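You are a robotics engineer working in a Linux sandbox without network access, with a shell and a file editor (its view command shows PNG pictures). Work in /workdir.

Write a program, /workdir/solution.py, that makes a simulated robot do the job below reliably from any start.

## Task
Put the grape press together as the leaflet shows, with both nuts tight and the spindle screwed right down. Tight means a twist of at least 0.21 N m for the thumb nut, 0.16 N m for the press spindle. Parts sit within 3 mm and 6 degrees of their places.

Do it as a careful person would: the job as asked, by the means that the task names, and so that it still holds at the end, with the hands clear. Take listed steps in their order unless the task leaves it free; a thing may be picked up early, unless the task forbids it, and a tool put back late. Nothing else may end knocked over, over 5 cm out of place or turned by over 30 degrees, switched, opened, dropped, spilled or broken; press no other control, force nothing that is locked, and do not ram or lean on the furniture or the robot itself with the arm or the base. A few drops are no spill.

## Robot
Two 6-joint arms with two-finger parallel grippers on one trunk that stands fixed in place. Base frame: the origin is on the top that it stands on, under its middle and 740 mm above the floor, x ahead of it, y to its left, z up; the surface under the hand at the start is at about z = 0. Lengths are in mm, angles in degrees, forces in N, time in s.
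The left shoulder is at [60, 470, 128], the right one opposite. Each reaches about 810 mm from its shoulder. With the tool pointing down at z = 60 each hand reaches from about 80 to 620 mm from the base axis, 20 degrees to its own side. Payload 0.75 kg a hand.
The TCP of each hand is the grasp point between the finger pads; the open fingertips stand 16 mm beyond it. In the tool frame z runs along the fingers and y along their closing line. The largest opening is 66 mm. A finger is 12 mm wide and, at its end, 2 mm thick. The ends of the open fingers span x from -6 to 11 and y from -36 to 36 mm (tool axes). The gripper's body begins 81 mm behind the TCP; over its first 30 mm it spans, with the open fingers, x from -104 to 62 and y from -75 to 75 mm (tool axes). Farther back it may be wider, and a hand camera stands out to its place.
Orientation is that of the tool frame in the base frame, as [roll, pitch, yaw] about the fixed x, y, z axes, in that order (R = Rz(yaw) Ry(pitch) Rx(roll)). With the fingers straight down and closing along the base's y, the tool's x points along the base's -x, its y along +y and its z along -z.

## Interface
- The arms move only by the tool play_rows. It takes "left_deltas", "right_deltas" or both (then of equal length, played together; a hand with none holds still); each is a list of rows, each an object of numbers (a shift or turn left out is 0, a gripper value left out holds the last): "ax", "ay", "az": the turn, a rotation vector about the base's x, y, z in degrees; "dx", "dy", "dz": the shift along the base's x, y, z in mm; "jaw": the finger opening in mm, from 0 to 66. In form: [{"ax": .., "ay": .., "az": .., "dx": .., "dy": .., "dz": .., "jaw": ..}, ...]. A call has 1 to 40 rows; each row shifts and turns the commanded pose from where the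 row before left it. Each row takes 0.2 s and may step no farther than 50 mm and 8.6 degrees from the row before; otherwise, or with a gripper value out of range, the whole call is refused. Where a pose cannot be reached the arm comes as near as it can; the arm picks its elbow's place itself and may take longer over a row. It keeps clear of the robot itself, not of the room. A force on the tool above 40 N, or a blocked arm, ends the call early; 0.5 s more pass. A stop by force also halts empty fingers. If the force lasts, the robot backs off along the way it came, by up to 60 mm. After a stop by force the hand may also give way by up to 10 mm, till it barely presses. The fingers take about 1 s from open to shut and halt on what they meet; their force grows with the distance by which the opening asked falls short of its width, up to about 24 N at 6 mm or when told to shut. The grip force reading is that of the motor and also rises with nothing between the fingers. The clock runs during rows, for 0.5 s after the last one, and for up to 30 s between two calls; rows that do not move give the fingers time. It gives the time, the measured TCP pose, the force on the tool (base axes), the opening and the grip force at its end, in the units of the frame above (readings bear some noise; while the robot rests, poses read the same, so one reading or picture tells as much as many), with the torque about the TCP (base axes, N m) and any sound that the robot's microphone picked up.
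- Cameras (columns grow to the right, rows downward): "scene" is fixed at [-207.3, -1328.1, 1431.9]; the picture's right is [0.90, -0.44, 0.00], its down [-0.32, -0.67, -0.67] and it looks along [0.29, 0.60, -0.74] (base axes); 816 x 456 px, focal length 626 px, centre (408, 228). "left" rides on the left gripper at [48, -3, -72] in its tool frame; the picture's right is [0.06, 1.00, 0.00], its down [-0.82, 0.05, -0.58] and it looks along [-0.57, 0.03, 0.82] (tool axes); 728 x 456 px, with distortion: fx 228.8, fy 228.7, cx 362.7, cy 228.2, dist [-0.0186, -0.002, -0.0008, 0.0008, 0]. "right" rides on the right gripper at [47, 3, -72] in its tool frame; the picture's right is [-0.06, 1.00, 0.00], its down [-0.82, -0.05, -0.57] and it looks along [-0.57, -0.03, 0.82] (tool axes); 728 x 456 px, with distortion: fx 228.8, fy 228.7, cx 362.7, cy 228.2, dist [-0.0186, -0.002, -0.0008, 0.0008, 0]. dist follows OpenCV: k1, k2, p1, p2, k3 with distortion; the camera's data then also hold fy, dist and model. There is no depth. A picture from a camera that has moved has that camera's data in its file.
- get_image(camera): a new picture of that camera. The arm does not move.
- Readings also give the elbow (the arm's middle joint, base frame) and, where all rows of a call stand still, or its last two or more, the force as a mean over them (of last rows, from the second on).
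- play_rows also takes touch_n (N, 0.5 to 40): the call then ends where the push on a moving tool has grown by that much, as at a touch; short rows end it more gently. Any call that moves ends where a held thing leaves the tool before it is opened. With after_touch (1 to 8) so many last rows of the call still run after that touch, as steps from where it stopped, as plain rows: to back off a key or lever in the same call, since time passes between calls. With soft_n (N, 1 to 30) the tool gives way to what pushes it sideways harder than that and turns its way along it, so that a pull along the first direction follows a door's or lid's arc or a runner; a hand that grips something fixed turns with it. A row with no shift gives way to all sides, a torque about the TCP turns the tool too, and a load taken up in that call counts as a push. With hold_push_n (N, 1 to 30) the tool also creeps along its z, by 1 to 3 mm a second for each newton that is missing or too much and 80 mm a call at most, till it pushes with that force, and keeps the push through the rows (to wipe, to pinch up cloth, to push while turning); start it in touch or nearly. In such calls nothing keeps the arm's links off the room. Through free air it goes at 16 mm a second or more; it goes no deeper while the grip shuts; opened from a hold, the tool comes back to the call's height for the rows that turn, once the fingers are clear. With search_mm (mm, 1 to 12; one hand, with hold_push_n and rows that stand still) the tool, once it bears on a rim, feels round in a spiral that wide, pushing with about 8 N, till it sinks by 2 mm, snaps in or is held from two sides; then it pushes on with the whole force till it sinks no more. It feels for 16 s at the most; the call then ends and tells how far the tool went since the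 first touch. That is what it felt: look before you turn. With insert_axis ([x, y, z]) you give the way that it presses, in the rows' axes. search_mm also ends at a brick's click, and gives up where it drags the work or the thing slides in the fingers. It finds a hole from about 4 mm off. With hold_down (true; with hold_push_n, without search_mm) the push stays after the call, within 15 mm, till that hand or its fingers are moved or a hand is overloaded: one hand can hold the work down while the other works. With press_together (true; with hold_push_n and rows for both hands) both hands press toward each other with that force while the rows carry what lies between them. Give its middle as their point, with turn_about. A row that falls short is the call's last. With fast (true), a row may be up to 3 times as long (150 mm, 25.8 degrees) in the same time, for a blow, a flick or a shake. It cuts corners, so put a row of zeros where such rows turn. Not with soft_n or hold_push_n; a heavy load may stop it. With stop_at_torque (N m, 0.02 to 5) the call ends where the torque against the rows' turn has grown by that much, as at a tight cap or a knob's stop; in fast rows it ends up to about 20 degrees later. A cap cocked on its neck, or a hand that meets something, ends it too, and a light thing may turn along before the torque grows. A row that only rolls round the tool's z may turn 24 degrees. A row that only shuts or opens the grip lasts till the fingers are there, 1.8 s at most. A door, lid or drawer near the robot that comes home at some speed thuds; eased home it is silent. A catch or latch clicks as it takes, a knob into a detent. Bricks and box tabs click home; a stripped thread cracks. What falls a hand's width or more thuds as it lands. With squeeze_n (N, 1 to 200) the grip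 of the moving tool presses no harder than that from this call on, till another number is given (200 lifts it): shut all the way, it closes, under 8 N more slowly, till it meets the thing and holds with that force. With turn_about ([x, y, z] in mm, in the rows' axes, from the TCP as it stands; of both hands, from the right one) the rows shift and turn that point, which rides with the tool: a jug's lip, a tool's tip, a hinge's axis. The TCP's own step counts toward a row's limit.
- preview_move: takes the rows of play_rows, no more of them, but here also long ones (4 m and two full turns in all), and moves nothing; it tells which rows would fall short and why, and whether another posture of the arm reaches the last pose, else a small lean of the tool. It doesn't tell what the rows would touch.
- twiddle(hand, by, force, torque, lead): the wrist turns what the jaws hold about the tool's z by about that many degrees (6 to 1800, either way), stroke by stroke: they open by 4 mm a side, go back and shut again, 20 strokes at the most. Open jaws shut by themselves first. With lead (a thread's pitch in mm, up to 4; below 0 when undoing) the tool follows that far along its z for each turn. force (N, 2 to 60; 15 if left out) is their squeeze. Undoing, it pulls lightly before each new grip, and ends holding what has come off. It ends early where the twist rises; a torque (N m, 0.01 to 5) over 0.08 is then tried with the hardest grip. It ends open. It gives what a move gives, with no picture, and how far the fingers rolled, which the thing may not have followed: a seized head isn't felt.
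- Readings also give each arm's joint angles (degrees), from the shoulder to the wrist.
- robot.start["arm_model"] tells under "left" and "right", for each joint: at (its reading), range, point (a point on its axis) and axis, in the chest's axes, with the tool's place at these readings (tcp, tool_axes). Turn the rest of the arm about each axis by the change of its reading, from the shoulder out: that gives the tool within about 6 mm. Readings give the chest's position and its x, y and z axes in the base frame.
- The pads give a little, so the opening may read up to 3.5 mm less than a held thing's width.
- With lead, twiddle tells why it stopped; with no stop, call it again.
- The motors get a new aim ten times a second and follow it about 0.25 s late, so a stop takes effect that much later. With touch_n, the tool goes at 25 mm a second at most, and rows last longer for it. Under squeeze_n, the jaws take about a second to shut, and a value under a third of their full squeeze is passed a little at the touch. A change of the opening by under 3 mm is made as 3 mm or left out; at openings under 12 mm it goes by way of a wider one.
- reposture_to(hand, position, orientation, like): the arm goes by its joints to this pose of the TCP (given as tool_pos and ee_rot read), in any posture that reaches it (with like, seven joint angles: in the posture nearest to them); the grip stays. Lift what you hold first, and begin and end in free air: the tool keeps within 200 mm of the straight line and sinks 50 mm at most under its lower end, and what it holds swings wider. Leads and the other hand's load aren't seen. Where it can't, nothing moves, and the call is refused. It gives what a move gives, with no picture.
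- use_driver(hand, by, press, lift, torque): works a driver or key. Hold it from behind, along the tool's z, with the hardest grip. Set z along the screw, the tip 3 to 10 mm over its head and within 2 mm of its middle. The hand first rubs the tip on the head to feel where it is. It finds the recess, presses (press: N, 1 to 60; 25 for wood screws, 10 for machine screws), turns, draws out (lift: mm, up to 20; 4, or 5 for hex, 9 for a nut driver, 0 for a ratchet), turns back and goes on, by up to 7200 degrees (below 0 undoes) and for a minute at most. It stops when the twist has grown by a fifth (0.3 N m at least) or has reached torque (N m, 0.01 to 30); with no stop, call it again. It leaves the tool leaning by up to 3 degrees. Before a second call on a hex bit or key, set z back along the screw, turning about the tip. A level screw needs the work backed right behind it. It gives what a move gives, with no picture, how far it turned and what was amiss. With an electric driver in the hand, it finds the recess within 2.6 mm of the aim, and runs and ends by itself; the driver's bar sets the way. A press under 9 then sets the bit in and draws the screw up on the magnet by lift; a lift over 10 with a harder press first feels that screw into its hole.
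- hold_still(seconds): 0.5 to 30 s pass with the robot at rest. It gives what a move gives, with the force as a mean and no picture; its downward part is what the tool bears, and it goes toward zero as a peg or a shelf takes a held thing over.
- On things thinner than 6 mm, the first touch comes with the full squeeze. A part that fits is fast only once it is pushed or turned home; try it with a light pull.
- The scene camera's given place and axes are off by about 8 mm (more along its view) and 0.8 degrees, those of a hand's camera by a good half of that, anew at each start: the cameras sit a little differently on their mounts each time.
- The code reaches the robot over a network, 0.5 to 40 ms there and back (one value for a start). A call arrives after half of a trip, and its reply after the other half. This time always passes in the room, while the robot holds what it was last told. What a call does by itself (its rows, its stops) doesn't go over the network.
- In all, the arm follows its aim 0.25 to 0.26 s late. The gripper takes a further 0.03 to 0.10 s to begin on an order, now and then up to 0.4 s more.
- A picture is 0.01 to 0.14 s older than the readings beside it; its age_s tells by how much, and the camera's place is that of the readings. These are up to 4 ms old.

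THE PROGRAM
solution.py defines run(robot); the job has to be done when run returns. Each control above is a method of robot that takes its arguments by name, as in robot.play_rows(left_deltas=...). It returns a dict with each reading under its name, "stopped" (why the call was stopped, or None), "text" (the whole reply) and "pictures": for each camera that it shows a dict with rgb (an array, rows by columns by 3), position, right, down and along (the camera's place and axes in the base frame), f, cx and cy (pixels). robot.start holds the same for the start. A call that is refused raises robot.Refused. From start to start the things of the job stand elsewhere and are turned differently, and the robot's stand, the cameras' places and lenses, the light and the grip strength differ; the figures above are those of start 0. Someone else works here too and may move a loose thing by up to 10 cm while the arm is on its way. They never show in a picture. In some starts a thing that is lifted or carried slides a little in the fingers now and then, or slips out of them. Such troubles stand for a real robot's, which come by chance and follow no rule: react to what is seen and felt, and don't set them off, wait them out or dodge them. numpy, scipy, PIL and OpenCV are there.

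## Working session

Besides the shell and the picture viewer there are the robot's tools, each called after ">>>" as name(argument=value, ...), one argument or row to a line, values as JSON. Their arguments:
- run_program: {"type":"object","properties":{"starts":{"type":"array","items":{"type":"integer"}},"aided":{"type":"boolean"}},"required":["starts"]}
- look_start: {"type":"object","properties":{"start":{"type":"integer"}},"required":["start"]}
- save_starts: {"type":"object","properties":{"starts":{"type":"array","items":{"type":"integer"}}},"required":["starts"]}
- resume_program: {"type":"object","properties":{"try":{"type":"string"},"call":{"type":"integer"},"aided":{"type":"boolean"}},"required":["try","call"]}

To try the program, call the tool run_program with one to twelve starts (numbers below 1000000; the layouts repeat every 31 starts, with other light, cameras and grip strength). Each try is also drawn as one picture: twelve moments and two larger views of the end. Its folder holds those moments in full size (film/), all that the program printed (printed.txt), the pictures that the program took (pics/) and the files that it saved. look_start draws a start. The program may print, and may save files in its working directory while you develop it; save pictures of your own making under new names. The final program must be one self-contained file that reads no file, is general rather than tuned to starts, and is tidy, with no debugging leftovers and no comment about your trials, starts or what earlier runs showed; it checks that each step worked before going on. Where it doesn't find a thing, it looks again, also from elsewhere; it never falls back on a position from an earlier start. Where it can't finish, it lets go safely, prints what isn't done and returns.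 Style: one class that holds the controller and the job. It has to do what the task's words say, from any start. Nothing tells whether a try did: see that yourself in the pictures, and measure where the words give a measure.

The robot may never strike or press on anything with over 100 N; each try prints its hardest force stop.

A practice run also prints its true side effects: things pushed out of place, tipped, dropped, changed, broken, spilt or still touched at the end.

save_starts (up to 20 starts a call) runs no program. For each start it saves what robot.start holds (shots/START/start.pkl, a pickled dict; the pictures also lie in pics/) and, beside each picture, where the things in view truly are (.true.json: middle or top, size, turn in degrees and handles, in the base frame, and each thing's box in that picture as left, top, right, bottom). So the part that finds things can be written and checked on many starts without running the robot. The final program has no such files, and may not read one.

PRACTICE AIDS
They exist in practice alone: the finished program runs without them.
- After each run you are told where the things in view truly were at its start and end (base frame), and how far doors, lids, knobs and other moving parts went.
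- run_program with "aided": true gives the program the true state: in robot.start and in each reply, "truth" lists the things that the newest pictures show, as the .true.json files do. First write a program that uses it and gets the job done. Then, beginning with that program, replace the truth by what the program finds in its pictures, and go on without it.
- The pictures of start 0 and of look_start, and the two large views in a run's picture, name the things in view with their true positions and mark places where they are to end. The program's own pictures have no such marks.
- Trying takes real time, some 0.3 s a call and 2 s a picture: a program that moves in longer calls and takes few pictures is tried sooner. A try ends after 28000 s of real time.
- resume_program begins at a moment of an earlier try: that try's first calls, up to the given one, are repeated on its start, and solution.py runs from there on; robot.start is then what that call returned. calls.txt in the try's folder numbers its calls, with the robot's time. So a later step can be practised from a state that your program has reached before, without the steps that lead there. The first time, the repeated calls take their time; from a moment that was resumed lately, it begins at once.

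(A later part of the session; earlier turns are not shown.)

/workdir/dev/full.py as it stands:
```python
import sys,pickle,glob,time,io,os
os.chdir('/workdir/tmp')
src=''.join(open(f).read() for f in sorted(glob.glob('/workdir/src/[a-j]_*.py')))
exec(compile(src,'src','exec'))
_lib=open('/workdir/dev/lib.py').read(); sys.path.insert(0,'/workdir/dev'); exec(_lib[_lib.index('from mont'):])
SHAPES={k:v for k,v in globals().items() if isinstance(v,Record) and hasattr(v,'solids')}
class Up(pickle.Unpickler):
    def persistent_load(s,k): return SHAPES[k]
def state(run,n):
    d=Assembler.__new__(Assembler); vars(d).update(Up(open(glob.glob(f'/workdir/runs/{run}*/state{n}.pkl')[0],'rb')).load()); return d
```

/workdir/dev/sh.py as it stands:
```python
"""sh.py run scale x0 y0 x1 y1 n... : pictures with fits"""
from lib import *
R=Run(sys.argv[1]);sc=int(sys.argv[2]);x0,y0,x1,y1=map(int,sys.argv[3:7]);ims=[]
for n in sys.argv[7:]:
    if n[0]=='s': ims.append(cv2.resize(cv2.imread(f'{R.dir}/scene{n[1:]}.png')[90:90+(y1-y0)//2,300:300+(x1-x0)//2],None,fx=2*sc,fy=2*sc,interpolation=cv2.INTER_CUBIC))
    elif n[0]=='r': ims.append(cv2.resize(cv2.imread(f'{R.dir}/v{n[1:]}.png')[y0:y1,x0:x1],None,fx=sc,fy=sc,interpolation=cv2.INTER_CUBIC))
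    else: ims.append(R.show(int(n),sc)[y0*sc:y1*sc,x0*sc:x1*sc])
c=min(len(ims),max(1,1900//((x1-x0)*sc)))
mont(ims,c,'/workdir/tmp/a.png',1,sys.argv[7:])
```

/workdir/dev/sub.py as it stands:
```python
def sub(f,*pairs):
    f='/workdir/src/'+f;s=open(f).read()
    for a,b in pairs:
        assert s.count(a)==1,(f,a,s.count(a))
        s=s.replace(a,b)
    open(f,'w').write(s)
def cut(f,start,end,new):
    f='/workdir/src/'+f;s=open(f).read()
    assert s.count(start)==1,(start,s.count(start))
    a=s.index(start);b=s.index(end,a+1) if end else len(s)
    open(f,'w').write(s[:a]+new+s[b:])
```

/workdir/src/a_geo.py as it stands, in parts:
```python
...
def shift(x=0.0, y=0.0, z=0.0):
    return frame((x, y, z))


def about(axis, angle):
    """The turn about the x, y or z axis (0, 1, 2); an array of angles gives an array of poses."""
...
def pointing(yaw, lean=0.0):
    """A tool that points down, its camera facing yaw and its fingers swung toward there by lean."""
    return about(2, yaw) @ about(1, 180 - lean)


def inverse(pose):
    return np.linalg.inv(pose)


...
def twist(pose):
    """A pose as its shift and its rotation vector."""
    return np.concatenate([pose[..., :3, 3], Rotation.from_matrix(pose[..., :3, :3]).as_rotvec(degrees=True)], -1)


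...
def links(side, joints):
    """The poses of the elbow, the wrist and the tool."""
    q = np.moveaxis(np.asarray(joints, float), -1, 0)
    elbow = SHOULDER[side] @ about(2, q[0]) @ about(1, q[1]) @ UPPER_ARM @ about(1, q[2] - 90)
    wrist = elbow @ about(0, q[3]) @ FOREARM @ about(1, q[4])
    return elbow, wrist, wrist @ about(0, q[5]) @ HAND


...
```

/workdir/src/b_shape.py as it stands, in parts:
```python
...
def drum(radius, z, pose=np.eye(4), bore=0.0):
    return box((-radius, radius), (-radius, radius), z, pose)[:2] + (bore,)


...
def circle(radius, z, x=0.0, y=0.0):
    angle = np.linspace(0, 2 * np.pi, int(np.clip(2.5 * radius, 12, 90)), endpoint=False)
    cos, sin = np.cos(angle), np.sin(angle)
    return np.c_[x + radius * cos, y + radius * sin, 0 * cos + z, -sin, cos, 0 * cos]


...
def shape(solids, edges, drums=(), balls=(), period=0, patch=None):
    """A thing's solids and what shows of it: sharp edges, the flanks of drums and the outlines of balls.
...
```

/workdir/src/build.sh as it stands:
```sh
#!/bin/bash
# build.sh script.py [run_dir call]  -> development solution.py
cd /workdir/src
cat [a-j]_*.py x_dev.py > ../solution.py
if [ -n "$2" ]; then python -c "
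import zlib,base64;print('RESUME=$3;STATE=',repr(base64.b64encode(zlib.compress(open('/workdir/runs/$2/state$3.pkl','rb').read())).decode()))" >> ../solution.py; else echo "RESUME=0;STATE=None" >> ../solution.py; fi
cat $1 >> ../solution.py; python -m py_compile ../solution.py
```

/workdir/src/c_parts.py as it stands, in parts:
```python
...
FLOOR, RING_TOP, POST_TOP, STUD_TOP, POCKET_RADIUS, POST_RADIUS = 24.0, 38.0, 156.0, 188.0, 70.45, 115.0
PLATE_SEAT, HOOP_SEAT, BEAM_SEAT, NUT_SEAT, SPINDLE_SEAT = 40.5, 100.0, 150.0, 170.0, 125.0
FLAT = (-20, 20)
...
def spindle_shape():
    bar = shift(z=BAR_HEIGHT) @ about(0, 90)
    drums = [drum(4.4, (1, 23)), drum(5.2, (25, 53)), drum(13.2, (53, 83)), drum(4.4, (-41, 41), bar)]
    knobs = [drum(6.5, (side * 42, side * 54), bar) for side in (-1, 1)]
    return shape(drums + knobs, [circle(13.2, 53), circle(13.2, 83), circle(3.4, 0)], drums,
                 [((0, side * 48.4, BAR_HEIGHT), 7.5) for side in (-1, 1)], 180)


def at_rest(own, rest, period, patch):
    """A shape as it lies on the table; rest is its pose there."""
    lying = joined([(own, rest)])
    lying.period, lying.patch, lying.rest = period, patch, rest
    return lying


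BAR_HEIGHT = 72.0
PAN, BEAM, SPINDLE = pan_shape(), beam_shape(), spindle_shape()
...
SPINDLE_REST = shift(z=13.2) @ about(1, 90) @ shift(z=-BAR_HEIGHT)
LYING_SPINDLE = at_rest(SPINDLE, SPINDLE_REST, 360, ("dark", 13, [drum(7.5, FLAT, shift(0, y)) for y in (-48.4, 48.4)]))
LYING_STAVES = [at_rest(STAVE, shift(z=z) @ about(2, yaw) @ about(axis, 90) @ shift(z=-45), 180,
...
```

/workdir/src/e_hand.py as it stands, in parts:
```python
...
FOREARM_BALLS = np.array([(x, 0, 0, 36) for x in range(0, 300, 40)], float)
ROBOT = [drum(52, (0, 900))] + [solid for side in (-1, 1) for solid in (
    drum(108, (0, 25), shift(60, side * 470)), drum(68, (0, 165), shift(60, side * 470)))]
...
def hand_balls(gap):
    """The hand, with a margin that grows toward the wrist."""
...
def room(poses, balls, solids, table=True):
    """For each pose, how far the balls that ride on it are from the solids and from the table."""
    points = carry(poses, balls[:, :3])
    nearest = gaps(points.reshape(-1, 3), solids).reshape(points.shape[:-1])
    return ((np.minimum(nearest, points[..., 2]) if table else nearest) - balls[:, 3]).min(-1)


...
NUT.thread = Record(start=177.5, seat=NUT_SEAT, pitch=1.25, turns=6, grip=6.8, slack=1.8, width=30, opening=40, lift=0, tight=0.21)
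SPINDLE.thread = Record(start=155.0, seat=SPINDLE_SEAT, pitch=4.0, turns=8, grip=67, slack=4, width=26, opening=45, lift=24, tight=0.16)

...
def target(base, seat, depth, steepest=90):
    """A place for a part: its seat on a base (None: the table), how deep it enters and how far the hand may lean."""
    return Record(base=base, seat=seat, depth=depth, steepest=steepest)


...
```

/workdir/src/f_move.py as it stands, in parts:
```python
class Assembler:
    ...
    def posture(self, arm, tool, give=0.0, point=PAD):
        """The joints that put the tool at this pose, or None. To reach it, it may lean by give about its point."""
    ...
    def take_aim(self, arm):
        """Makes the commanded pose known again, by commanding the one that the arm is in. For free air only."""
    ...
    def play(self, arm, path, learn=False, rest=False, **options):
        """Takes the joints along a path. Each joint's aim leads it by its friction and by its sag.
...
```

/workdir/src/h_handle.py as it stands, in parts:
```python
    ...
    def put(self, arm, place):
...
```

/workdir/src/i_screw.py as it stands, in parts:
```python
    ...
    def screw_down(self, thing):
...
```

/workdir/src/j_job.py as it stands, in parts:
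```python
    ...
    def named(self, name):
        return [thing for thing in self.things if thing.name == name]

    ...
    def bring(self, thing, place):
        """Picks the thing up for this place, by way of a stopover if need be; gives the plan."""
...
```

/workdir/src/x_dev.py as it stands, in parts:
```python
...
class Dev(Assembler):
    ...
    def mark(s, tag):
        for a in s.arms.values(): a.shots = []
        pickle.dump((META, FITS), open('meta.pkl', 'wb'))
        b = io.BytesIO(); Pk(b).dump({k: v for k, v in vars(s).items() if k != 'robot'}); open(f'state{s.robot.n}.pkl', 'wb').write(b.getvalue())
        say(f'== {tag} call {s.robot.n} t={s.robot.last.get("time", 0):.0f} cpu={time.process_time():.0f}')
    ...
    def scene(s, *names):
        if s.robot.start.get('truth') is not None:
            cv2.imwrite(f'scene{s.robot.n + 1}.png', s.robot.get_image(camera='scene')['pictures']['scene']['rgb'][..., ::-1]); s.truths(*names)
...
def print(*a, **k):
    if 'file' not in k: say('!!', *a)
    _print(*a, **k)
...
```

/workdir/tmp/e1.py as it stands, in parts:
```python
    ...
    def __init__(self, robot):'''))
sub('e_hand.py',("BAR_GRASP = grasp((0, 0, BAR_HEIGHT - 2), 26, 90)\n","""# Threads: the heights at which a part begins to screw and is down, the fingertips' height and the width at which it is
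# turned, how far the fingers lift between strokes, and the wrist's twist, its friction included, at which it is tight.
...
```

```bash
cd /workdir/dev; python - <<'E'
from sub import sub,cut
cut('c_parts.py','''    drums = [drum(4.4, (1, 23))''','''def at_rest''','''    drums = [drum(4.7, (1, 21)), drum(5.7, (23, 51)), drum(13.2, (51, 79.5)), drum(4.35, (-41, 41), bar)]
    knobs = [drum(5, (side * 43, side * 53), bar) for side in (-1, 1)]
    return shape(drums + knobs, 2 * [circle(13.2, 51), circle(13.2, 79.5), circle(3.4, 0)], drums,
                 2 * [((0, side * 48, BAR_HEIGHT), 8) for side in (-1, 1)], 180)


''')
sub('c_parts.py',('BAR_HEIGHT = 72.0','BAR_HEIGHT = 70.0'),('150.0, 170.0, 125.0','150.0, 170.0, 127.0'),('[drum(7.5, FLAT, shift(0, y)) for y in (-48.4, 48.4)]','[drum(7.5, FLAT, shift(0, y)) for y in (-48, 48)]'))
sub('e_hand.py',('start=155.0, seat=SPINDLE_SEAT, pitch=4.0, turns=8, grip=67','start=139.5, seat=SPINDLE_SEAT, pitch=2.0, turns=7, grip=65'))
E
cd ../src; cat > s2.py <<'E'
def script(d):
    sp = d.named('spindle')[0]; sp.pose = sp.pose @ shift(z=2); sp.rest = SPINDLE_REST
    plan = d.bring(sp, target(d.pan, shift(z=139.5), 38.5)); d.mark('spindle held'); d.put(plan.arm, plan.place); d.mark('spindle on'); d.scene('pan')
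    d.screw_down(sp); d.mark('spindle'); d.scene('pan')
E
./build.sh s2.py 030_start0 658
```

```text
(no output)
```

>>> resume_program(
  try="030_start0",
  call=658,
  aided=true,
)

```text
start 0: the program ran to its end; ended at 995 s after 12 calls; force stops 0; side effects: none; picture: runs/035_start0/film.png
truly, at the start (base frame, mm): grape press pan middle [370.0, -117.0, 94.0], turned -95.0 degrees; drain board middle [478.0, -384.0, 17.0], turned 18.0 degrees; oak stave middle [191.0, 150.0, 51.0], turned -55.0 degrees; oak stave middle [218.0, 112.0, 51.0], turned -55.0 degrees; oak stave middle [244.0, 75.0, 51.0], turned -55.0 degrees; oak stave middle [235.0, 181.0, 51.0], turned -55.0 degrees; oak stave middle [262.0, 143.0, 51.0], turned -55.0 degrees; oak stave middle [288.0, 106.0, 51.0], turned -55.0 degrees; oak stave middle [293.0, -326.0, 51.0], turned -78.0 degrees; oak stave middle [303.0, -370.0, 51.0], turned -78.0 degrees; oak stave middle [313.0, -415.0, 51.0], turned -78.0 degrees; oak stave middle [346.0, -314.0, 51.0], turned -78.0 degrees; oak stave middle [356.0, -359.0, 51.0], turned -78.0 degrees; oak stave middle [366.0, -404.0, 51.0], turned -78.0 degrees; basket hoop middle [458.0, 128.0, 9.0], turned -90.0 degrees; pressing plate middle [428.0, -632.0, 43.0], turned 34.0 degrees
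truly, at the end (base frame, mm): grape press pan middle [370.0, -117.0, 94.0], turned -95.0 degrees; oak stave middle [191.0, 150.0, 51.0], turned -55.0 degrees; oak stave middle [218.0, 112.0, 51.0], turned -55.0 degrees; oak stave middle [244.0, 75.0, 51.0], turned -55.0 degrees; oak stave middle [235.0, 181.0, 51.0], turned -55.0 degrees; oak stave middle [262.0, 143.0, 51.0], turned -55.0 degrees; oak stave middle [288.0, 106.0, 51.0], turned -55.0 degrees; oak stave middle [293.0, -326.0, 51.0], turned -78.0 degrees; oak stave middle [303.0, -370.0, 51.0], turned -78.0 degrees; oak stave middle [313.0, -415.0, 51.0], turned -78.0 degrees; oak stave middle [346.0, -314.0, 51.0], turned -78.0 degrees; oak stave middle [356.0, -359.0, 51.0], turned -78.0 degrees; oak stave middle [366.0, -404.0, 51.0], turned -78.0 degrees; basket hoop middle [458.0, 128.0, 9.0], turned -90.0 degrees; pressing plate middle [381.0, -119.0, 83.0], turned 96.0 degrees; press crossbar middle [381.0, -118.0, 164.0], turned 85.0 degrees
FAILED 670 Setback('the fingers did not get round the spindle')
```

```bash
cd /workdir; grep -v "oak stave\|grape press" runs/035_start0/log.txt | cut -c1-190 | head -12; cut -c1-220 runs/035_start0/trace.txt; cd dev; python sh.py 035 2 150 0 600 330 661 665
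```

```text
658 pick spindle right at [ 253.9 -573.8   10.7] w 9 tilt 1 cost 7.3 to [120.5 -40.5  13.2]
    fit 661 group 0.56/0.78 d [-0.1 -1.7  1.4 -3.1 -0.7 -1. ] at [ 187.2 -551.5    1.4]
    fit 664 SPINDLE 0.56/0.82 d [-0.7 -1.7 -0.5 -0.3 -0.   1. ] at [ 254.7 -572.6   14.5]
665 play_rows  | right hand out of reach, approached as far as the arm can: row 2 (row 2: the arm would meet the robot's body; short by 6.0 mm and 0.0 degrees)
666 play_rows  | right hand out of reach, approached as far as the arm can: row 1 (row 1: the arm would meet the robot's body; short by 18.0 mm and 1.0 degrees)
667 play_rows  | right hand out of reach, approached as far as the arm can: row 1 (row 1: the arm would meet the robot's body; short by 18.0 mm and 1.0 degrees)
668 play_rows  | right hand out of reach, approached as far as the arm can: row 1 (row 1: the arm would meet the robot's body; short by 16.0 mm and 1.0 degrees)
669 play_rows  | right hand out of reach, approached as far as the arm can: row 1 (row 1: the arm would meet the robot's body; short by 17.0 mm and 1.0 degrees)
Traceback (most recent call last):
  File "solution.py", line 1829, in run
    script(d)
    ~~~~~~^^^
659 play_ l 17 d [-107.2  407.8   59.4   11.2   16.8   35.1] p [283.7 417.9 300.4] q [ 11.  -21.8  98.1   2.5 105.4  -1. ] F [6.6, -1.2, 4.3] T [-0.01, -0.2, 0.02] g 38.1 0.1 
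660 play_ r 20 d [-109.7 -184.  -203.1    1.3    0.8 -122.2] p [ 172.7 -604.4  103. ] q [-49.2 -30.1 142.6  -0.8  68.3  57.4] F [3.8, -3.8, -0.2] T [-0.09, -0.03, 0.07] g 44.0 0.0 
662 play_ r 1 d [0 0 0 0 0 0] p [ 172.3 -604.4  102.9] q [-49.1 -30.1 142.7  -1.   68.3  57.7] F [2.8, -5.8, 0.9] T [0.02, -0.07, 0.0] g 27.1 0.1 
663 play_ r 5 d [  5.5  24.6 -61.4   3.5  -1.   -0.7] p [ 176.6 -581.5   43.1] q [-46.8 -24.6 152.2   3.1  54.1  58.6] F [-0.4, -0.5, 4.0] T [0.17, 0.24, 0.02] g 27.1 0.0 
665 play_ r 5 d [  1.    3.5 -18.8  -0.5   0.7   0.3] p [ 177.3 -581.9   41. ] q [-46.7 -24.1 152.3   3.1  53.5  58.7] F [-0.4, -0.8, 4.7] T [0.18, 0.19, 0.05] g 27.1 0.1 
666 play_ r 1 d [  1.8   3.8 -17.2  -0.1   0.3  -1.4] p [ 177.2 -581.8   40.8] q [-46.7 -24.  152.4   3.1  53.5  58.7] F [-0.2, -1.0, 4.4] T [0.14, 0.22, 0.06] g 27.1 0.0 
667 play_ r 1 d [  1.9   3.7 -17.   -0.1   0.3  -1.4] p [ 177.1 -581.6   40.7] q [-46.7 -24.  152.4   3.1  53.4  58.7] F [-0.2, -0.9, 4.8] T [0.17, 0.21, 0.04] g 27.1 0.0 
668 play_ r 1 d [  2.    3.5 -16.9  -0.1   0.3  -1.4] p [ 177.  -581.5   40.6] q [-46.7 -24.  152.4   3.1  53.4  58.7] F [-0.5, -0.4, 4.5] T [0.12, 0.19, 0.05] g 27.1 0.0 
669 play_ r 1 d [  2.1   3.4 -16.8  -0.1   0.3  -1.4] p [ 177.  -581.4   40.5] q [-46.7 -24.  152.4   3.1  53.4  58.7] F [-0.8, -0.1, 3.2] T [0.13, 0.13, 0.05] g 27.1 0.1 
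670 play_ r 1 d [ 3.2 -4.5  8.5 -1.2 -1.2 -0.2] p [ 177.3 -581.4   42.8] q [-46.6 -24.5 152.2   3.1  53.9  59. ] F [0.5, -0.4, -6.2] T [-0.21, -0.12, 0.04] g 27.1 0.1 Traceback (most recent call last):
  File "/workdir/dev/sh.py", line 7, in <module>
    else: ims.append(R.show(int(n),sc)[y0*sc:y1*sc,x0*sc:x1*sc])
                     ~~~~~~^^^^^^^^^^^
  File "/workdir/dev/lib.py", line 40, in show
    v=s.view(n); items=[(globals()[f[2]] if f[1] is None else shape([],[f[1]]),f[4]) for f in s.fits if f[0]==n and (only is None or f[2]==only)]
  File "/workdir/dev/lib.py", line 38, in view
    m=s.meta[n]; p=dict(m['pic'],rgb=cv2.imread(f'{s.dir}/v{n}.png')[...,::-1]); v=make_view(p,m['camera'],m['tool'],m['gap']); v.tool=m['tool']; v.grip=m['grip']; v.n=n; return v
      ~~~~~~^^^
KeyError: 665
```

View /workdir/tmp/a.png

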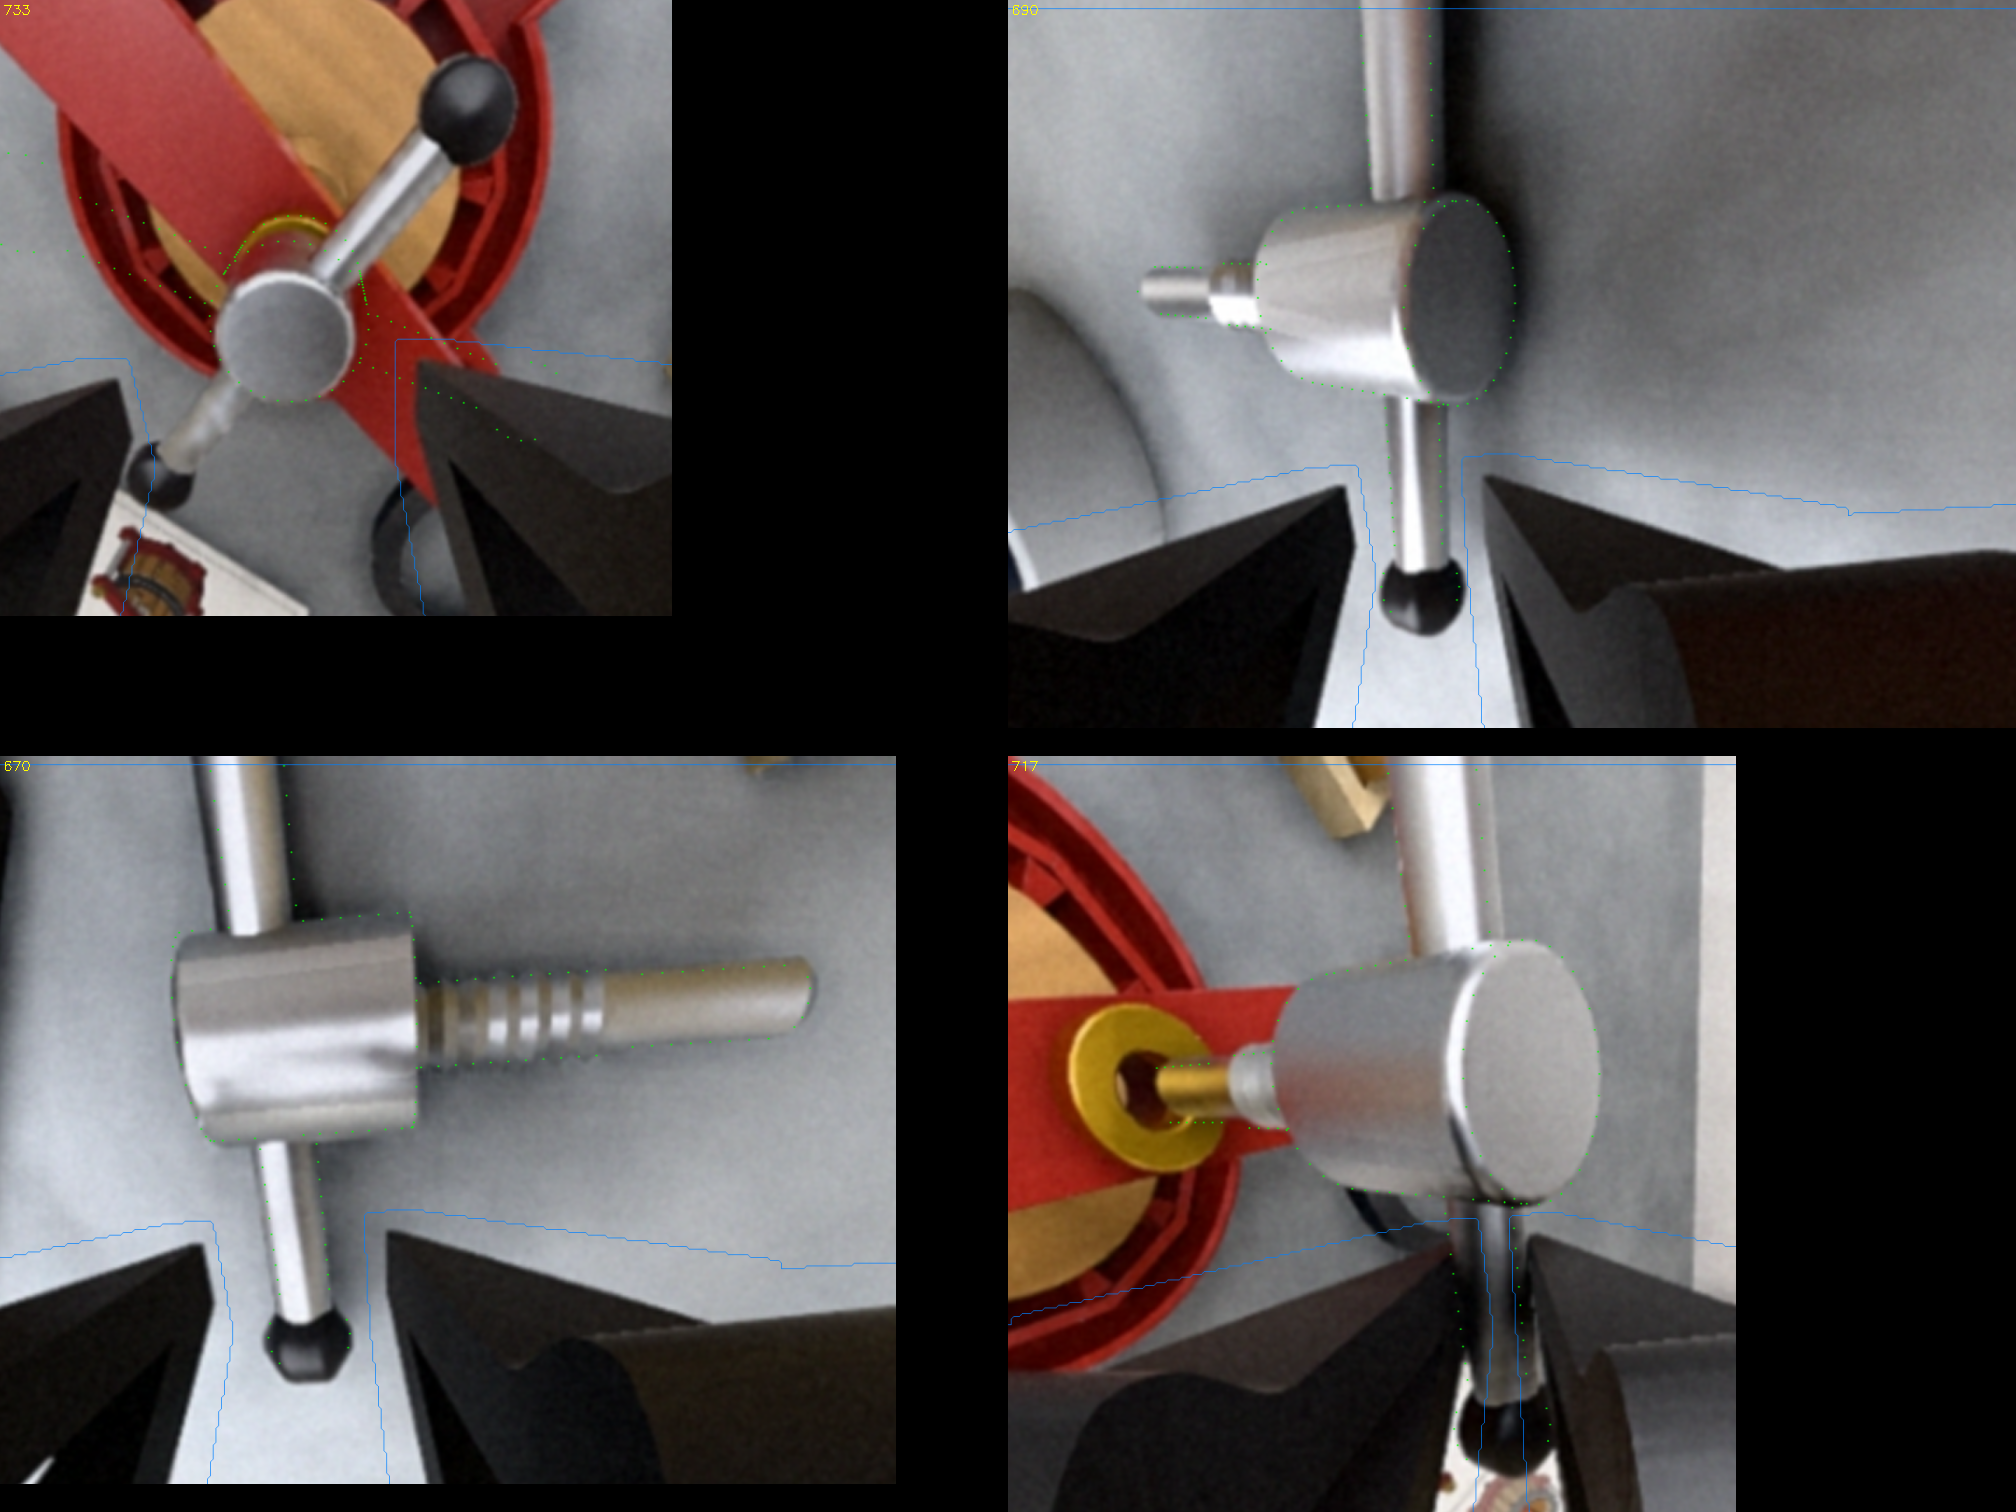

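```bash
cd /workdir/src; cat > s3.py <<'E'
def script(d):
    for a in d.arms.values(): d.take_aim(a)
    d.unknown = []
    for a in d.arms.values(): d.play(a, np.linspace(a.joints, d.posture(a, shift(290, 420 * a.outward, 300) @ pointing(-15 * a.outward)), 12)[1:])
    rng = np.random.default_rng(0); out = []
    while len(out) < 450:
        arm = d.arms['right' if rng.random() < 0.8 else 'left']; o = arm.outward
        if rng.random() < 0.7:
            r, az = rng.uniform(110, 260), rng.uniform(-75, 75); spot = np.array([60 + r * np.cos(np.radians(az)), o * 470 + r * np.sin(np.radians(az)), rng.choice([20, 20, 60, 120, 220])])
        else: spot = np.array([rng.uniform(0, 220), o * rng.uniform(-100, 260), rng.choice([20, 20, 60, 120, 220])])
        tool = shift(*spot) @ pointing(rng.uniform(-180, 180), rng.choice([0, 0, 10, 20, 30, 45])) @ about(2, rng.uniform(-180, 180))
        q = d.posture(arm, tool)
        if q is None: continue
        c = min(room(tool, hand_balls(66), ROBOT, table=False), room(links(arm.side, q)[0], FOREARM_BALLS, ROBOT, table=False))
        if c < -3 or (c > 45 and rng.random() < 0.8): continue
        hi = np.clip(q + (0, 0, 0, 0, 0, 0), -200, 200); hi[0] = np.clip(hi[0], -55, 55); hi[1:3] = -15, 95
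        path = list(np.linspace(arm.aim, hi, 4)[1:]) + list(np.linspace(hi, q, 7)[1:])
        rows, pose = [], links(arm.side, arm.aim)[2]
        for j in path:
            g = links(arm.side, j)[2]; rows.append(dict(zip(('dx', 'dy', 'dz', 'ax', 'ay', 'az'), np.r_[g[:3, 3] - pose[:3, 3], twist(g @ inverse(pose))[3:]].tolist()))); pose = g
        try: t = d.robot.r.preview_move(**{arm.side + '_deltas': rows})['text']
        except d.robot.Refused as e: t = 'REFUSED ' + str(e)
        out.append((arm.side, q, c, t))
    pickle.dump(out, open('prev.pkl', 'wb'))
E
./build.sh s3.py
```

```text
(no output)
```

>>> run_program(
  starts=[0],
  aided=true,
)

```text
start 0: the program ran to its end; ended at 14 s after 454 calls; force stops 0; side effects: none; picture: runs/036_start0/film.png
truly, at the start (base frame, mm): grape press pan middle [370.0, -117.0, 94.0], turned -95.0 degrees; drain board middle [478.0, -384.0, 17.0], turned 18.0 degrees; oak stave middle [191.0, 150.0, 51.0], turned -55.0 degrees; oak stave middle [218.0, 112.0, 51.0], turned -55.0 degrees; oak stave middle [244.0, 75.0, 51.0], turned -55.0 degrees; oak stave middle [235.0, 181.0, 51.0], turned -55.0 degrees; oak stave middle [262.0, 143.0, 51.0], turned -55.0 degrees; oak stave middle [288.0, 106.0, 51.0], turned -55.0 degrees; oak stave middle [293.0, -326.0, 51.0], turned -78.0 degrees; oak stave middle [303.0, -370.0, 51.0], turned -78.0 degrees; oak stave middle [313.0, -415.0, 51.0], turned -78.0 degrees; oak stave middle [346.0, -314.0, 51.0], turned -78.0 degrees; oak stave middle [356.0, -359.0, 51.0], turned -78.0 degrees; oak stave middle [366.0, -404.0, 51.0], turned -78.0 degrees; basket hoop middle [458.0, 128.0, 9.0], turned -90.0 degrees; pressing plate middle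 [428.0, -632.0, 43.0], turned 34.0 degrees
truly, at the end (base frame, mm): grape press pan middle [370.0, -117.0, 94.0], turned -95.0 degrees; drain board middle [478.0, -384.0, 17.0], turned 18.0 degrees; oak stave middle [191.0, 150.0, 51.0], turned -55.0 degrees; oak stave middle [218.0, 112.0, 51.0], turned -55.0 degrees; oak stave middle [244.0, 75.0, 51.0], turned -55.0 degrees; oak stave middle [235.0, 181.0, 51.0], turned -55.0 degrees; oak stave middle [262.0, 143.0, 51.0], turned -55.0 degrees; oak stave middle [288.0, 106.0, 51.0], turned -55.0 degrees; oak stave middle [293.0, -326.0, 51.0], turned -78.0 degrees; oak stave middle [303.0, -370.0, 51.0], turned -78.0 degrees; oak stave middle [313.0, -415.0, 51.0], turned -78.0 degrees; oak stave middle [346.0, -314.0, 51.0], turned -78.0 degrees; oak stave middle [356.0, -359.0, 51.0], turned -78.0 degrees; oak stave middle [366.0, -404.0, 51.0], turned -78.0 degrees; basket hoop middle [458.0, 128.0, 9.0], turned -90.0 degrees; pressing plate middle [428.0, -632.0, 43.0], turned 34.0 degrees
```

```bash
cd /workdir/dev; cat > pv.py <<'E'
from full import *
import re,collections
O=pickle.load(open('/workdir/runs/036_start0/prev.pkl','rb'))
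print(O[0][3][:600]); 
cnt=collections.Counter(); D=[]
for side,q,c,t in O:
    m=re.findall(r'row (\d+): ([^;]*);',t); why=m[-1][1] if m else ('ok' if 'REFUSED' not in t else t[:60]); cnt[why]+=1
    D.append((side,q,c,why,t))
print(cnt)
for lo,hi in ((-3,5),(5,10),(10,15),(15,20),(20,30),(30,45),(45,200)):
    s=[d for d in D if lo<=d[2]<hi]; print(lo,hi,len(s),sum(d[3]!='ok' for d in s))
print([d[4][:500] for d in D if d[3]!='ok'][0])
for side,q,c,why,t in sorted(D,key=lambda d:-d[2]):
    if why!='ok': T=links(side,q)[2]; print(side[0],q.round(0),round(c),T[:3,3].round(0),why[-22:],re.findall(r'short by ([\d.]+ mm and [\d.]+)',t)[-1:])
pickle.dump(D,open('/workdir/tmp/pv.pkl','wb'))
E
python pv.py | cut -c1-400 | head -90
```

```text
every row is in reach
Counter({'ok': 380, "the arm would meet the robot's body": 70})
-3 5 22 16
5 10 6 3
10 15 21 13
15 20 17 6
20 30 29 5
30 45 355 27
45 200 0 0
right hand would fall short: row 9 (row 9: the arm would meet the robot's body; short by 6.0 mm and 1.0 degrees; no clear posture reaches the last pose from here; it does with the tool turned by [-15.0, -4.0, 0.0] degrees about the base axes)
r [-87. -11. 109.  24. 101.  62.] 30 [ 150. -703.  220.]  meet the robot's body ['29.0 mm and 6.0']
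l [ 74. -36. 142.  -0.  73. -35.] 30 [104. 626. 120.]  meet the robot's body ['27.0 mm and 3.0']
r [-67.  -4. 135.  -7.  78.  40.] 30 [ 104. -635.   60.]  meet the robot's body ['35.0 mm and 6.0']
r [-67. -10. 149.  30.  42. -41.] 30 [ 207. -642.   20.]  meet the robot's body ['36.0 mm and 5.0']
r [-87.  -5. 148.  48.  41. 111.] 30 [ 171. -700.   20.]  meet the robot's body ['82.0 mm and 11.0']
r [-77.   1. 126.   3.  73. 124.] 30 [ 124. -698.   60.]  meet the robot's body ['53.0 mm and 9.0']
r [-71. -14. 150.  -0.  45. -33.] 30 [ 124. -654.   20.]  meet the robot's body ['68.0 mm and 9.0']
r [-80. -37. 124.   8.  86. 161.] 30 [ 119. -655.  220.]  meet the robot's body ['13.0 mm and 2.0']
r [-68. -10. 145.  -0.  45. -15.] 30 [ 141. -673.   20.]  meet the robot's body ['17.0 mm and 2.0']
r [-103.  -30.  131.   46.   80.   31.] 30 [ 153. -702.  220.]  meet the robot's body ['32.0 mm and 5.0']
r [-86.  -5. 146.  55.  60. 161.] 30 [ 217. -671.   60.]  meet the robot's body ['63.0 mm and 10.0']
r [ -69.   -7.  146.   31.   40. -135.] 30 [ 206. -668.   20.]  meet the robot's body ['31.0 mm and 4.0']
r [-73. -12. 153.  62.  52. -52.] 30 [ 254. -626.   60.]  meet the robot's body ['26.0 mm and 4.0']
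r [-77. -11. 115.  24. 114. 161.] 30 [ 171. -624.  220.]  meet the robot's body ['22.0 mm and 6.0']
l [ 73.  -7. 142.   0.  45. 110.] 30 [129. 696.  20.]  meet the robot's body ['27.0 mm and 4.0']
r [-88. -16. 134.  31.  72.  24.] 30 [ 165. -688.  120.]  meet the robot's body ['3.0 mm and 1.0']
r [ -81.   11.  125.   18.   70. -110.] 30 [ 155. -699.   20.]  meet the robot's body ['37.0 mm and 6.0']
r [-69. -20. 132.   0.  68.  37.] 30 [ 145. -686.  120.]  meet the robot's body ['12.0 mm and 2.0']
r [-66.  -8. 134.  10.  59. 107.] 30 [ 188. -682.   60.]  meet the robot's body ['7.0 mm and 1.0']
r [-75. -20. 112.  -0.  88.  36.] 30 [ 126. -713.  220.]  meet the robot's body ['17.0 mm and 3.0']
r [-82. -17. 121.  21. 116.   6.] 30 [ 143. -597.  220.]  meet the robot's body ['15.0 mm and 4.0']
r [-91.  -5. 137.  25.  70. -21.] 30 [ 135. -668.   60.]  meet the robot's body ['16.0 mm and 3.0']
r [-68. -15. 110.  10. 102. -80.] 30 [ 176. -662.  220.]  meet the robot's body ['15.0 mm and 3.0']
r [-78. -15. 118.  28. 111. -75.] 30 [ 180. -612.  220.]  meet the robot's body ['7.0 mm and 2.0']
r [ -72.  -21.  133.    0.   69. -117.] 30 [ 130. -685.  120.]  meet the robot's body ['11.0 mm and 1.0']
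r [-73.  -4. 144.  48.  66. -24.] 30 [ 245. -611.   60.]  meet the robot's body ['21.0 mm and 3.0']
r [-68. -22. 114.   0.  88.  -8.] 30 [ 151. -695.  220.]  meet the robot's body ['4.0 mm and 1.0']
r [-72. -14. 150.  -3.  54.  18.] 23 [ 103. -624.   20.]  meet the robot's body ['13.0 mm and 2.0']
r [  11.  -10.  153.   37.   53. -118.] 22 [ 196. -346.   20.]  meet the robot's body ['5.0 mm and 1.0']
l [ 68. -19. 144.   0.  55. 160.] 22 [138. 661.  60.]  meet the robot's body ['59.0 mm and 8.0']
l [ 16. -18. 154.  14.  45.  84.] 21 [219. 553.  20.]  meet the robot's body ['4.0 mm and 0.0']
r [  30.    1.  151.  -60.   54. -122.] 20 [ 292. -498.   20.]  meet the robot's body ['16.0 mm and 2.0']
l [ -14.  -22.  147.    1.   65. -120.] 19 [211. 437.  60.]  meet the robot's body ['5.0 mm and 1.0']
r [ 37. -17. 153.  12.  49. -71.] 17 [ 171. -347.   20.]  meet the robot's body ['13.0 mm and 2.0']
r [ 42. -19. 161. -49.  40. 116.] 17 [ 250. -429.   20.]  meet the robot's body ['8.0 mm and 1.0']
l [ -27.  -18.  156.   29.   45. -149.] 16 [239. 455.  20.]  meet the robot's body ['20.0 mm and 2.0']
r [  59.  -20.  154.   -0.   45. -136.] 15 [ 148. -326.   20.]  meet the robot's body ['6.0 mm and 1.0']
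r [ 51. -12. 144.  -1.  78. 116.] 15 [ 139. -381.   60.]  meet the robot's body ['35.0 mm and 5.0']
r [ 70. -21. 156. -14.  43. 134.] 15 [ 150. -321.   20.]  meet the robot's body ['5.0 mm and 1.0']
r [  54.  -21.  155.    0.   46. -125.] 13 [ 156. -338.   20.]  meet the robot's body ['21.0 mm and 2.0']
r [ -11.  -24.  158.    4.   36. -111.] 13 [ 242. -497.   20.]  meet the robot's body ['18.0 mm and 2.0']
l [ 16. -11. 155.  38.  52. -40.] 13 [179. 605.  20.]  meet the robot's body ['4.0 mm and 0.0']
r [-59. -29. 151.   0.  58. 122.] 13 [ 145. -609.   60.]  meet the robot's body ['6.0 mm and 1.0']
r [ 60. -14. 146.   8.  77. -43.] 13 [  94. -360.   60.]  meet the robot's body ['18.0 mm and 3.0']
r [ 15.  -7. 162.  76.  46. 161.] 13 [ 196. -290.   20.]  meet the robot's body ['8.0 mm and 1.0']
r [-22. -20. 154.   0.  45. -77.] 12 [ 216. -532.   20.]  meet the robot's body ['19.0 mm and 2.0']
r [-26. -18. 154.  11.  50.  11.] 12 [ 209. -512.   20.]  meet the robot's body ['5.0 mm and 1.0']
r [ 22. -15. 147. -14.  76. -47.] 11 [ 186. -470.   60.]  meet the robot's body ['30.0 mm and 4.0']
l [ -39.  -20.  160.   50.   64. -102.] 11 [234. 506.  60.]  meet the robot's body ['3.0 mm and 0.0']
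l [  61.  -21.  155.    0.   46. -115.] 11 [139. 614.  20.]  meet the robot's body ['11.0 mm and 1.0']
r [-14.  -8. 149.  29.  78.  78.] 11 [ 183. -404.   60.]  meet the robot's body ['14.0 mm and 2.0']
r [  62.  -15.  154.  -31.   37. -130.] 8 [ 211. -319.   20.]  meet the robot's body ['4.0 mm and 0.0']
r [  28.   -8.  149.   29.   78. -117.] 7 [ 105. -340.   60.]  meet the robot's body ['19.0 mm and 3.0']
r [-12. -29. 164.  19.  29. 100.] 7 [ 243. -478.   20.]  meet the robot's body ['23.0 mm and 2.0']
l [-67.  -8. 151.  31.  57. 115.] 5 [198. 365.  20.]  meet the robot's body ['3.0 mm and 0.0']
r [ -7. -14. 157. -36.  53.  11.] 4 [ 181. -580.   20.]  meet the robot's body ['21.0 mm and 3.0']
r [ -19.  -25.  149.    0.   66. -140.] 3 [ 193. -513.   60.]  meet the robot's body ['15.0 mm and 2.0']
r [-22.  -1. 154.  28.  68. -90.] 2 [ 168. -419.   20.]  meet the robot's body ['49.0 mm and 8.0']
l [ -1.  -1. 154.  64.  52.  77.] 2 [248. 609.  20.]  meet the robot's body ['10.0 mm and 2.0']
l [ 32.   1. 151. -26.  69.  99.] 2 [181. 449.  20.]  meet the robot's body ['49.0 mm and 8.0']
r [-70. -58. 154.  20.  80. 145.] 1 [ 155. -534.  120.]  meet the robot's body ['25.0 mm and 2.0']
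r [ 47.   8. 140.   1.  77. -50.] 1 [ 138. -382.   20.]  meet the robot's body ['29.0 mm and 6.0']
r [  -5.  -10.  151.   30.   77. -153.] 1 [ 163. -382.   60.]  meet the robot's body ['37.0 mm and 6.0']
r [ 54.  -5. 148. -19.  64. -73.] 0 [ 184. -398.   20.]  meet the robot's body ['26.0 mm and 4.0']
r [  6. -23. 158. -12.  51.  45.] -1 [ 197. -486.   20.]  meet the robot's body ['30.0 mm and 3.0']
r [ 14. -25. 158.  -0.  47.  58.] -2 [ 204. -434.   20.]  meet the robot's body ['34.0 mm and 4.0']
r [-50. -32. 153.   0.  59.  90.] -2 [ 156. -585.   60.]  meet the robot's body ['18.0 mm and 2.0']
r [-32. -31. 153. -12.  58. 121.] -3 [ 170. -581.   60.]  meet the robot's body ['17.0 mm and 2.0']
r [ 36. -10. 149.  -6.  61.  58.] -3 [ 181. -402.   20.]  meet the robot's body ['22.0 mm and 3.0']
r [ 66.   6. 143. -12.  75.  33.] -3 [ 143. -386.   20.]  meet the robot's body ['9.0 mm and 2.0']
```

```bash
cd /workdir/dev; cat > pv2.py <<'E'
from full import *
import re
D=pickle.load(open('/workdir/tmp/pv.pkl','rb'))
out=lambda d:d[1][0]*(1 if d[0]=='left' else -1)
print('outward ok',sorted((round(out(d)),round(d[1][1])) for d in D if d[3]=='ok' and out(d)>58))
print('outward bad',sorted((round(out(d)),round(d[1][1])) for d in D if d[3]!='ok' and out(d)>58))
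print('inward ok',sorted(round(-out(d)) for d in D if d[3]=='ok' and -out(d)>70))
E=[d for d in D if out(d)<64]
for r,h,f,fh in product((80,86,90,94),(120,165,200),(108,120),(25,45)):
    S=[drum(52,(0,900))]+[s for side in(-1,1) for s in (drum(f,(0,fh),shift(60,side*470)),drum(r,(0,h),shift(60,side*470)))]
    c=np.array([room(links(d[0],d[1])[2],hand_balls(66),S,table=False) for d in E]); ok=np.array([d[3]=='ok' for d in E])
    print(r,h,f,fh,'missed',np.sort(c[~ok&(c>1.5)]).round(0),'lost',(ok&(c<1.5)).sum())
E
python pv2.py | cut -c1-400; cat lay.py | head -30
```

```text
outward ok [(59, -29), (59, -23), (59, -15), (59, -15), (60, -19), (61, -31), (62, -39), (62, -35), (62, -33), (62, -16), (62, -5), (64, 8), (65, -18), (65, -13)]
outward bad [(59, -29), (61, -21), (66, -8), (67, -10), (67, -4), (68, -22), (68, -19), (68, -15), (68, -10), (69, -20), (69, -7), (70, -58), (71, -14), (72, -21), (72, -14), (73, -12), (73, -7), (73, -4), (74, -36), (75, -20), (77, -11), (77, 1), (78, -15), (80, -37), (81, 11), (82, -17), (86, -5), (87, -11), (87, -5), (88, -16), (91, -5), (103, -30)]
inward ok [70, 71, 71, 71, 71, 71, 71, 71, 71, 72, 72, 72, 72, 72, 72, 72, 72, 72, 72, 72, 73, 73, 73, 73, 73, 73, 73, 73, 74, 74, 74, 74, 74, 74, 74, 75, 75, 75, 75, 75]
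80 120 108 25 missed [ 2.  2.  3.  3.  3.  3.  4.  4.  5.  7.  7.  8.  9.  9. 10. 10. 13. 13. 16. 16.] lost 2
80 120 108 45 missed [ 2.  3.  3.  3.  3.  4.  4.  5.  7.  7.  7.  8.  8.  8.  9. 10. 13. 16.] lost 2
80 120 120 25 missed [ 2.  3.  3.  3.  3.  4.  4.  4.  5.  6.  7.  7.  8.  8.  9.  9. 10. 16. 16.] lost 3
80 120 120 45 missed [ 2.  2.  2.  3.  3.  4.  4.  8. 11.] lost 4
80 165 108 25 missed [ 2.  3.  3.  3.  3.  4.  5.  7.  8.  9. 10. 10. 13. 13.] lost 13
80 165 108 45 missed [ 3.  3.  3.  3.  4.  5.  7.  7.  8.  8.  9. 10.] lost 13
80 165 120 25 missed [ 3.  3.  3.  3.  4.  4.  5.  6.  7.  8.  8.  9. 10.] lost 14
80 165 120 45 missed [2. 3. 4. 4. 8.] lost 15
80 200 108 25 missed [ 2.  3.  3.  3.  3.  4.  5.  7.  8.  9. 10. 10. 13. 13.] lost 21
80 200 108 45 missed [ 3.  3.  3.  3.  4.  5.  7.  7.  8.  8.  9. 10.] lost 21
80 200 120 25 missed [ 3.  3.  3.  3.  4.  4.  5.  6.  7.  8.  8.  9. 10.] lost 22
80 200 120 45 missed [2. 3. 4. 4. 8.] lost 23
86 120 108 25 missed [ 2.  2.  3.  3.  4.  4.  7. 10. 10. 13.] lost 5
86 120 108 45 missed [ 2.  3.  3.  4.  4.  7. 10. 10.] lost 5
86 120 120 25 missed [ 2.  3.  3.  4.  4.  4.  7. 10. 10.] lost 6
86 120 120 45 missed [ 2.  3.  3.  4. 10.] lost 7
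86 165 108 25 missed [ 2.  2.  3.  4.  4.  7. 13.] lost 22
86 165 108 45 missed [2. 3. 4. 4. 7.] lost 22
86 165 120 25 missed [2. 3. 4. 4. 4. 7.] lost 22
86 165 120 45 missed [2. 3.] lost 23
86 200 108 25 missed [ 2.  2.  3.  4.  4.  7. 13.] lost 33
86 200 108 45 missed [2. 3. 4. 4. 7.] lost 33
86 200 120 25 missed [2. 3. 4. 4. 4. 7.] lost 33
86 200 120 45 missed [2. 3.] lost 34
90 120 108 25 missed [ 2.  3.  6.  6. 12.] lost 12
90 120 108 45 missed [3. 6. 6.] lost 12
90 120 120 25 missed [3. 4. 6. 6.] lost 13
90 120 120 45 missed [4. 6.] lost 14
90 165 108 25 missed [ 2.  3. 12.] lost 30
90 165 108 45 missed [3.] lost 30
90 165 120 25 missed [3. 4.] lost 30
90 165 120 45 missed [] lost 31
90 200 108 25 missed [ 2.  3. 12.] lost 43
90 200 108 45 missed [3.] lost 43
90 200 120 25 missed [3. 4.] lost 43
90 200 120 45 missed [] lost 44
94 120 108 25 missed [2. 2. 8.] lost 19
94 120 108 45 missed [2. 2.] lost 19
94 120 120 25 missed [2. 2. 4.] lost 19
94 120 120 45 missed [2. 2.] lost 19
94 165 108 25 missed [8.] lost 36
94 165 108 45 missed [] lost 36
94 165 120 25 missed [4.] lost 36
94 165 120 45 missed [] lost 36
94 200 108 25 missed [8.] lost 53
94 200 108 45 missed [] lost 53
94 200 120 25 missed [4.] lost 53
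94 200 120 45 missed [] lost 53
from lib import *
import json
P={}
for k in range(16):
    for f in glob.glob(f'/workdir/shots/{k}/**/*.true.json',recursive=True):
        t=json.load(open(f)); t=t if isinstance(t,list) else t.get('things',t)
        for o in t:
            if 'pan' in o['name']: P[k]=o
if __name__=='__main__':
  print(P[0])
  for k,o in sorted(P.items()):
    T=shift(*o['centre'][:2])@about(2,o['yaw'])@shift(0,10)
    c=T[:2,3]; ps=[carry(T,(s*115,0,0))[:2] for s in (-1,1)]
    D=lambda p:[round(length(p-S[:2,3])) for S in SHOULDER.values()]
    print(k,c.round(),round(o['yaw']),'centre',D(c),'posts',[(p.round().tolist(),D(p)) for p in ps])
```

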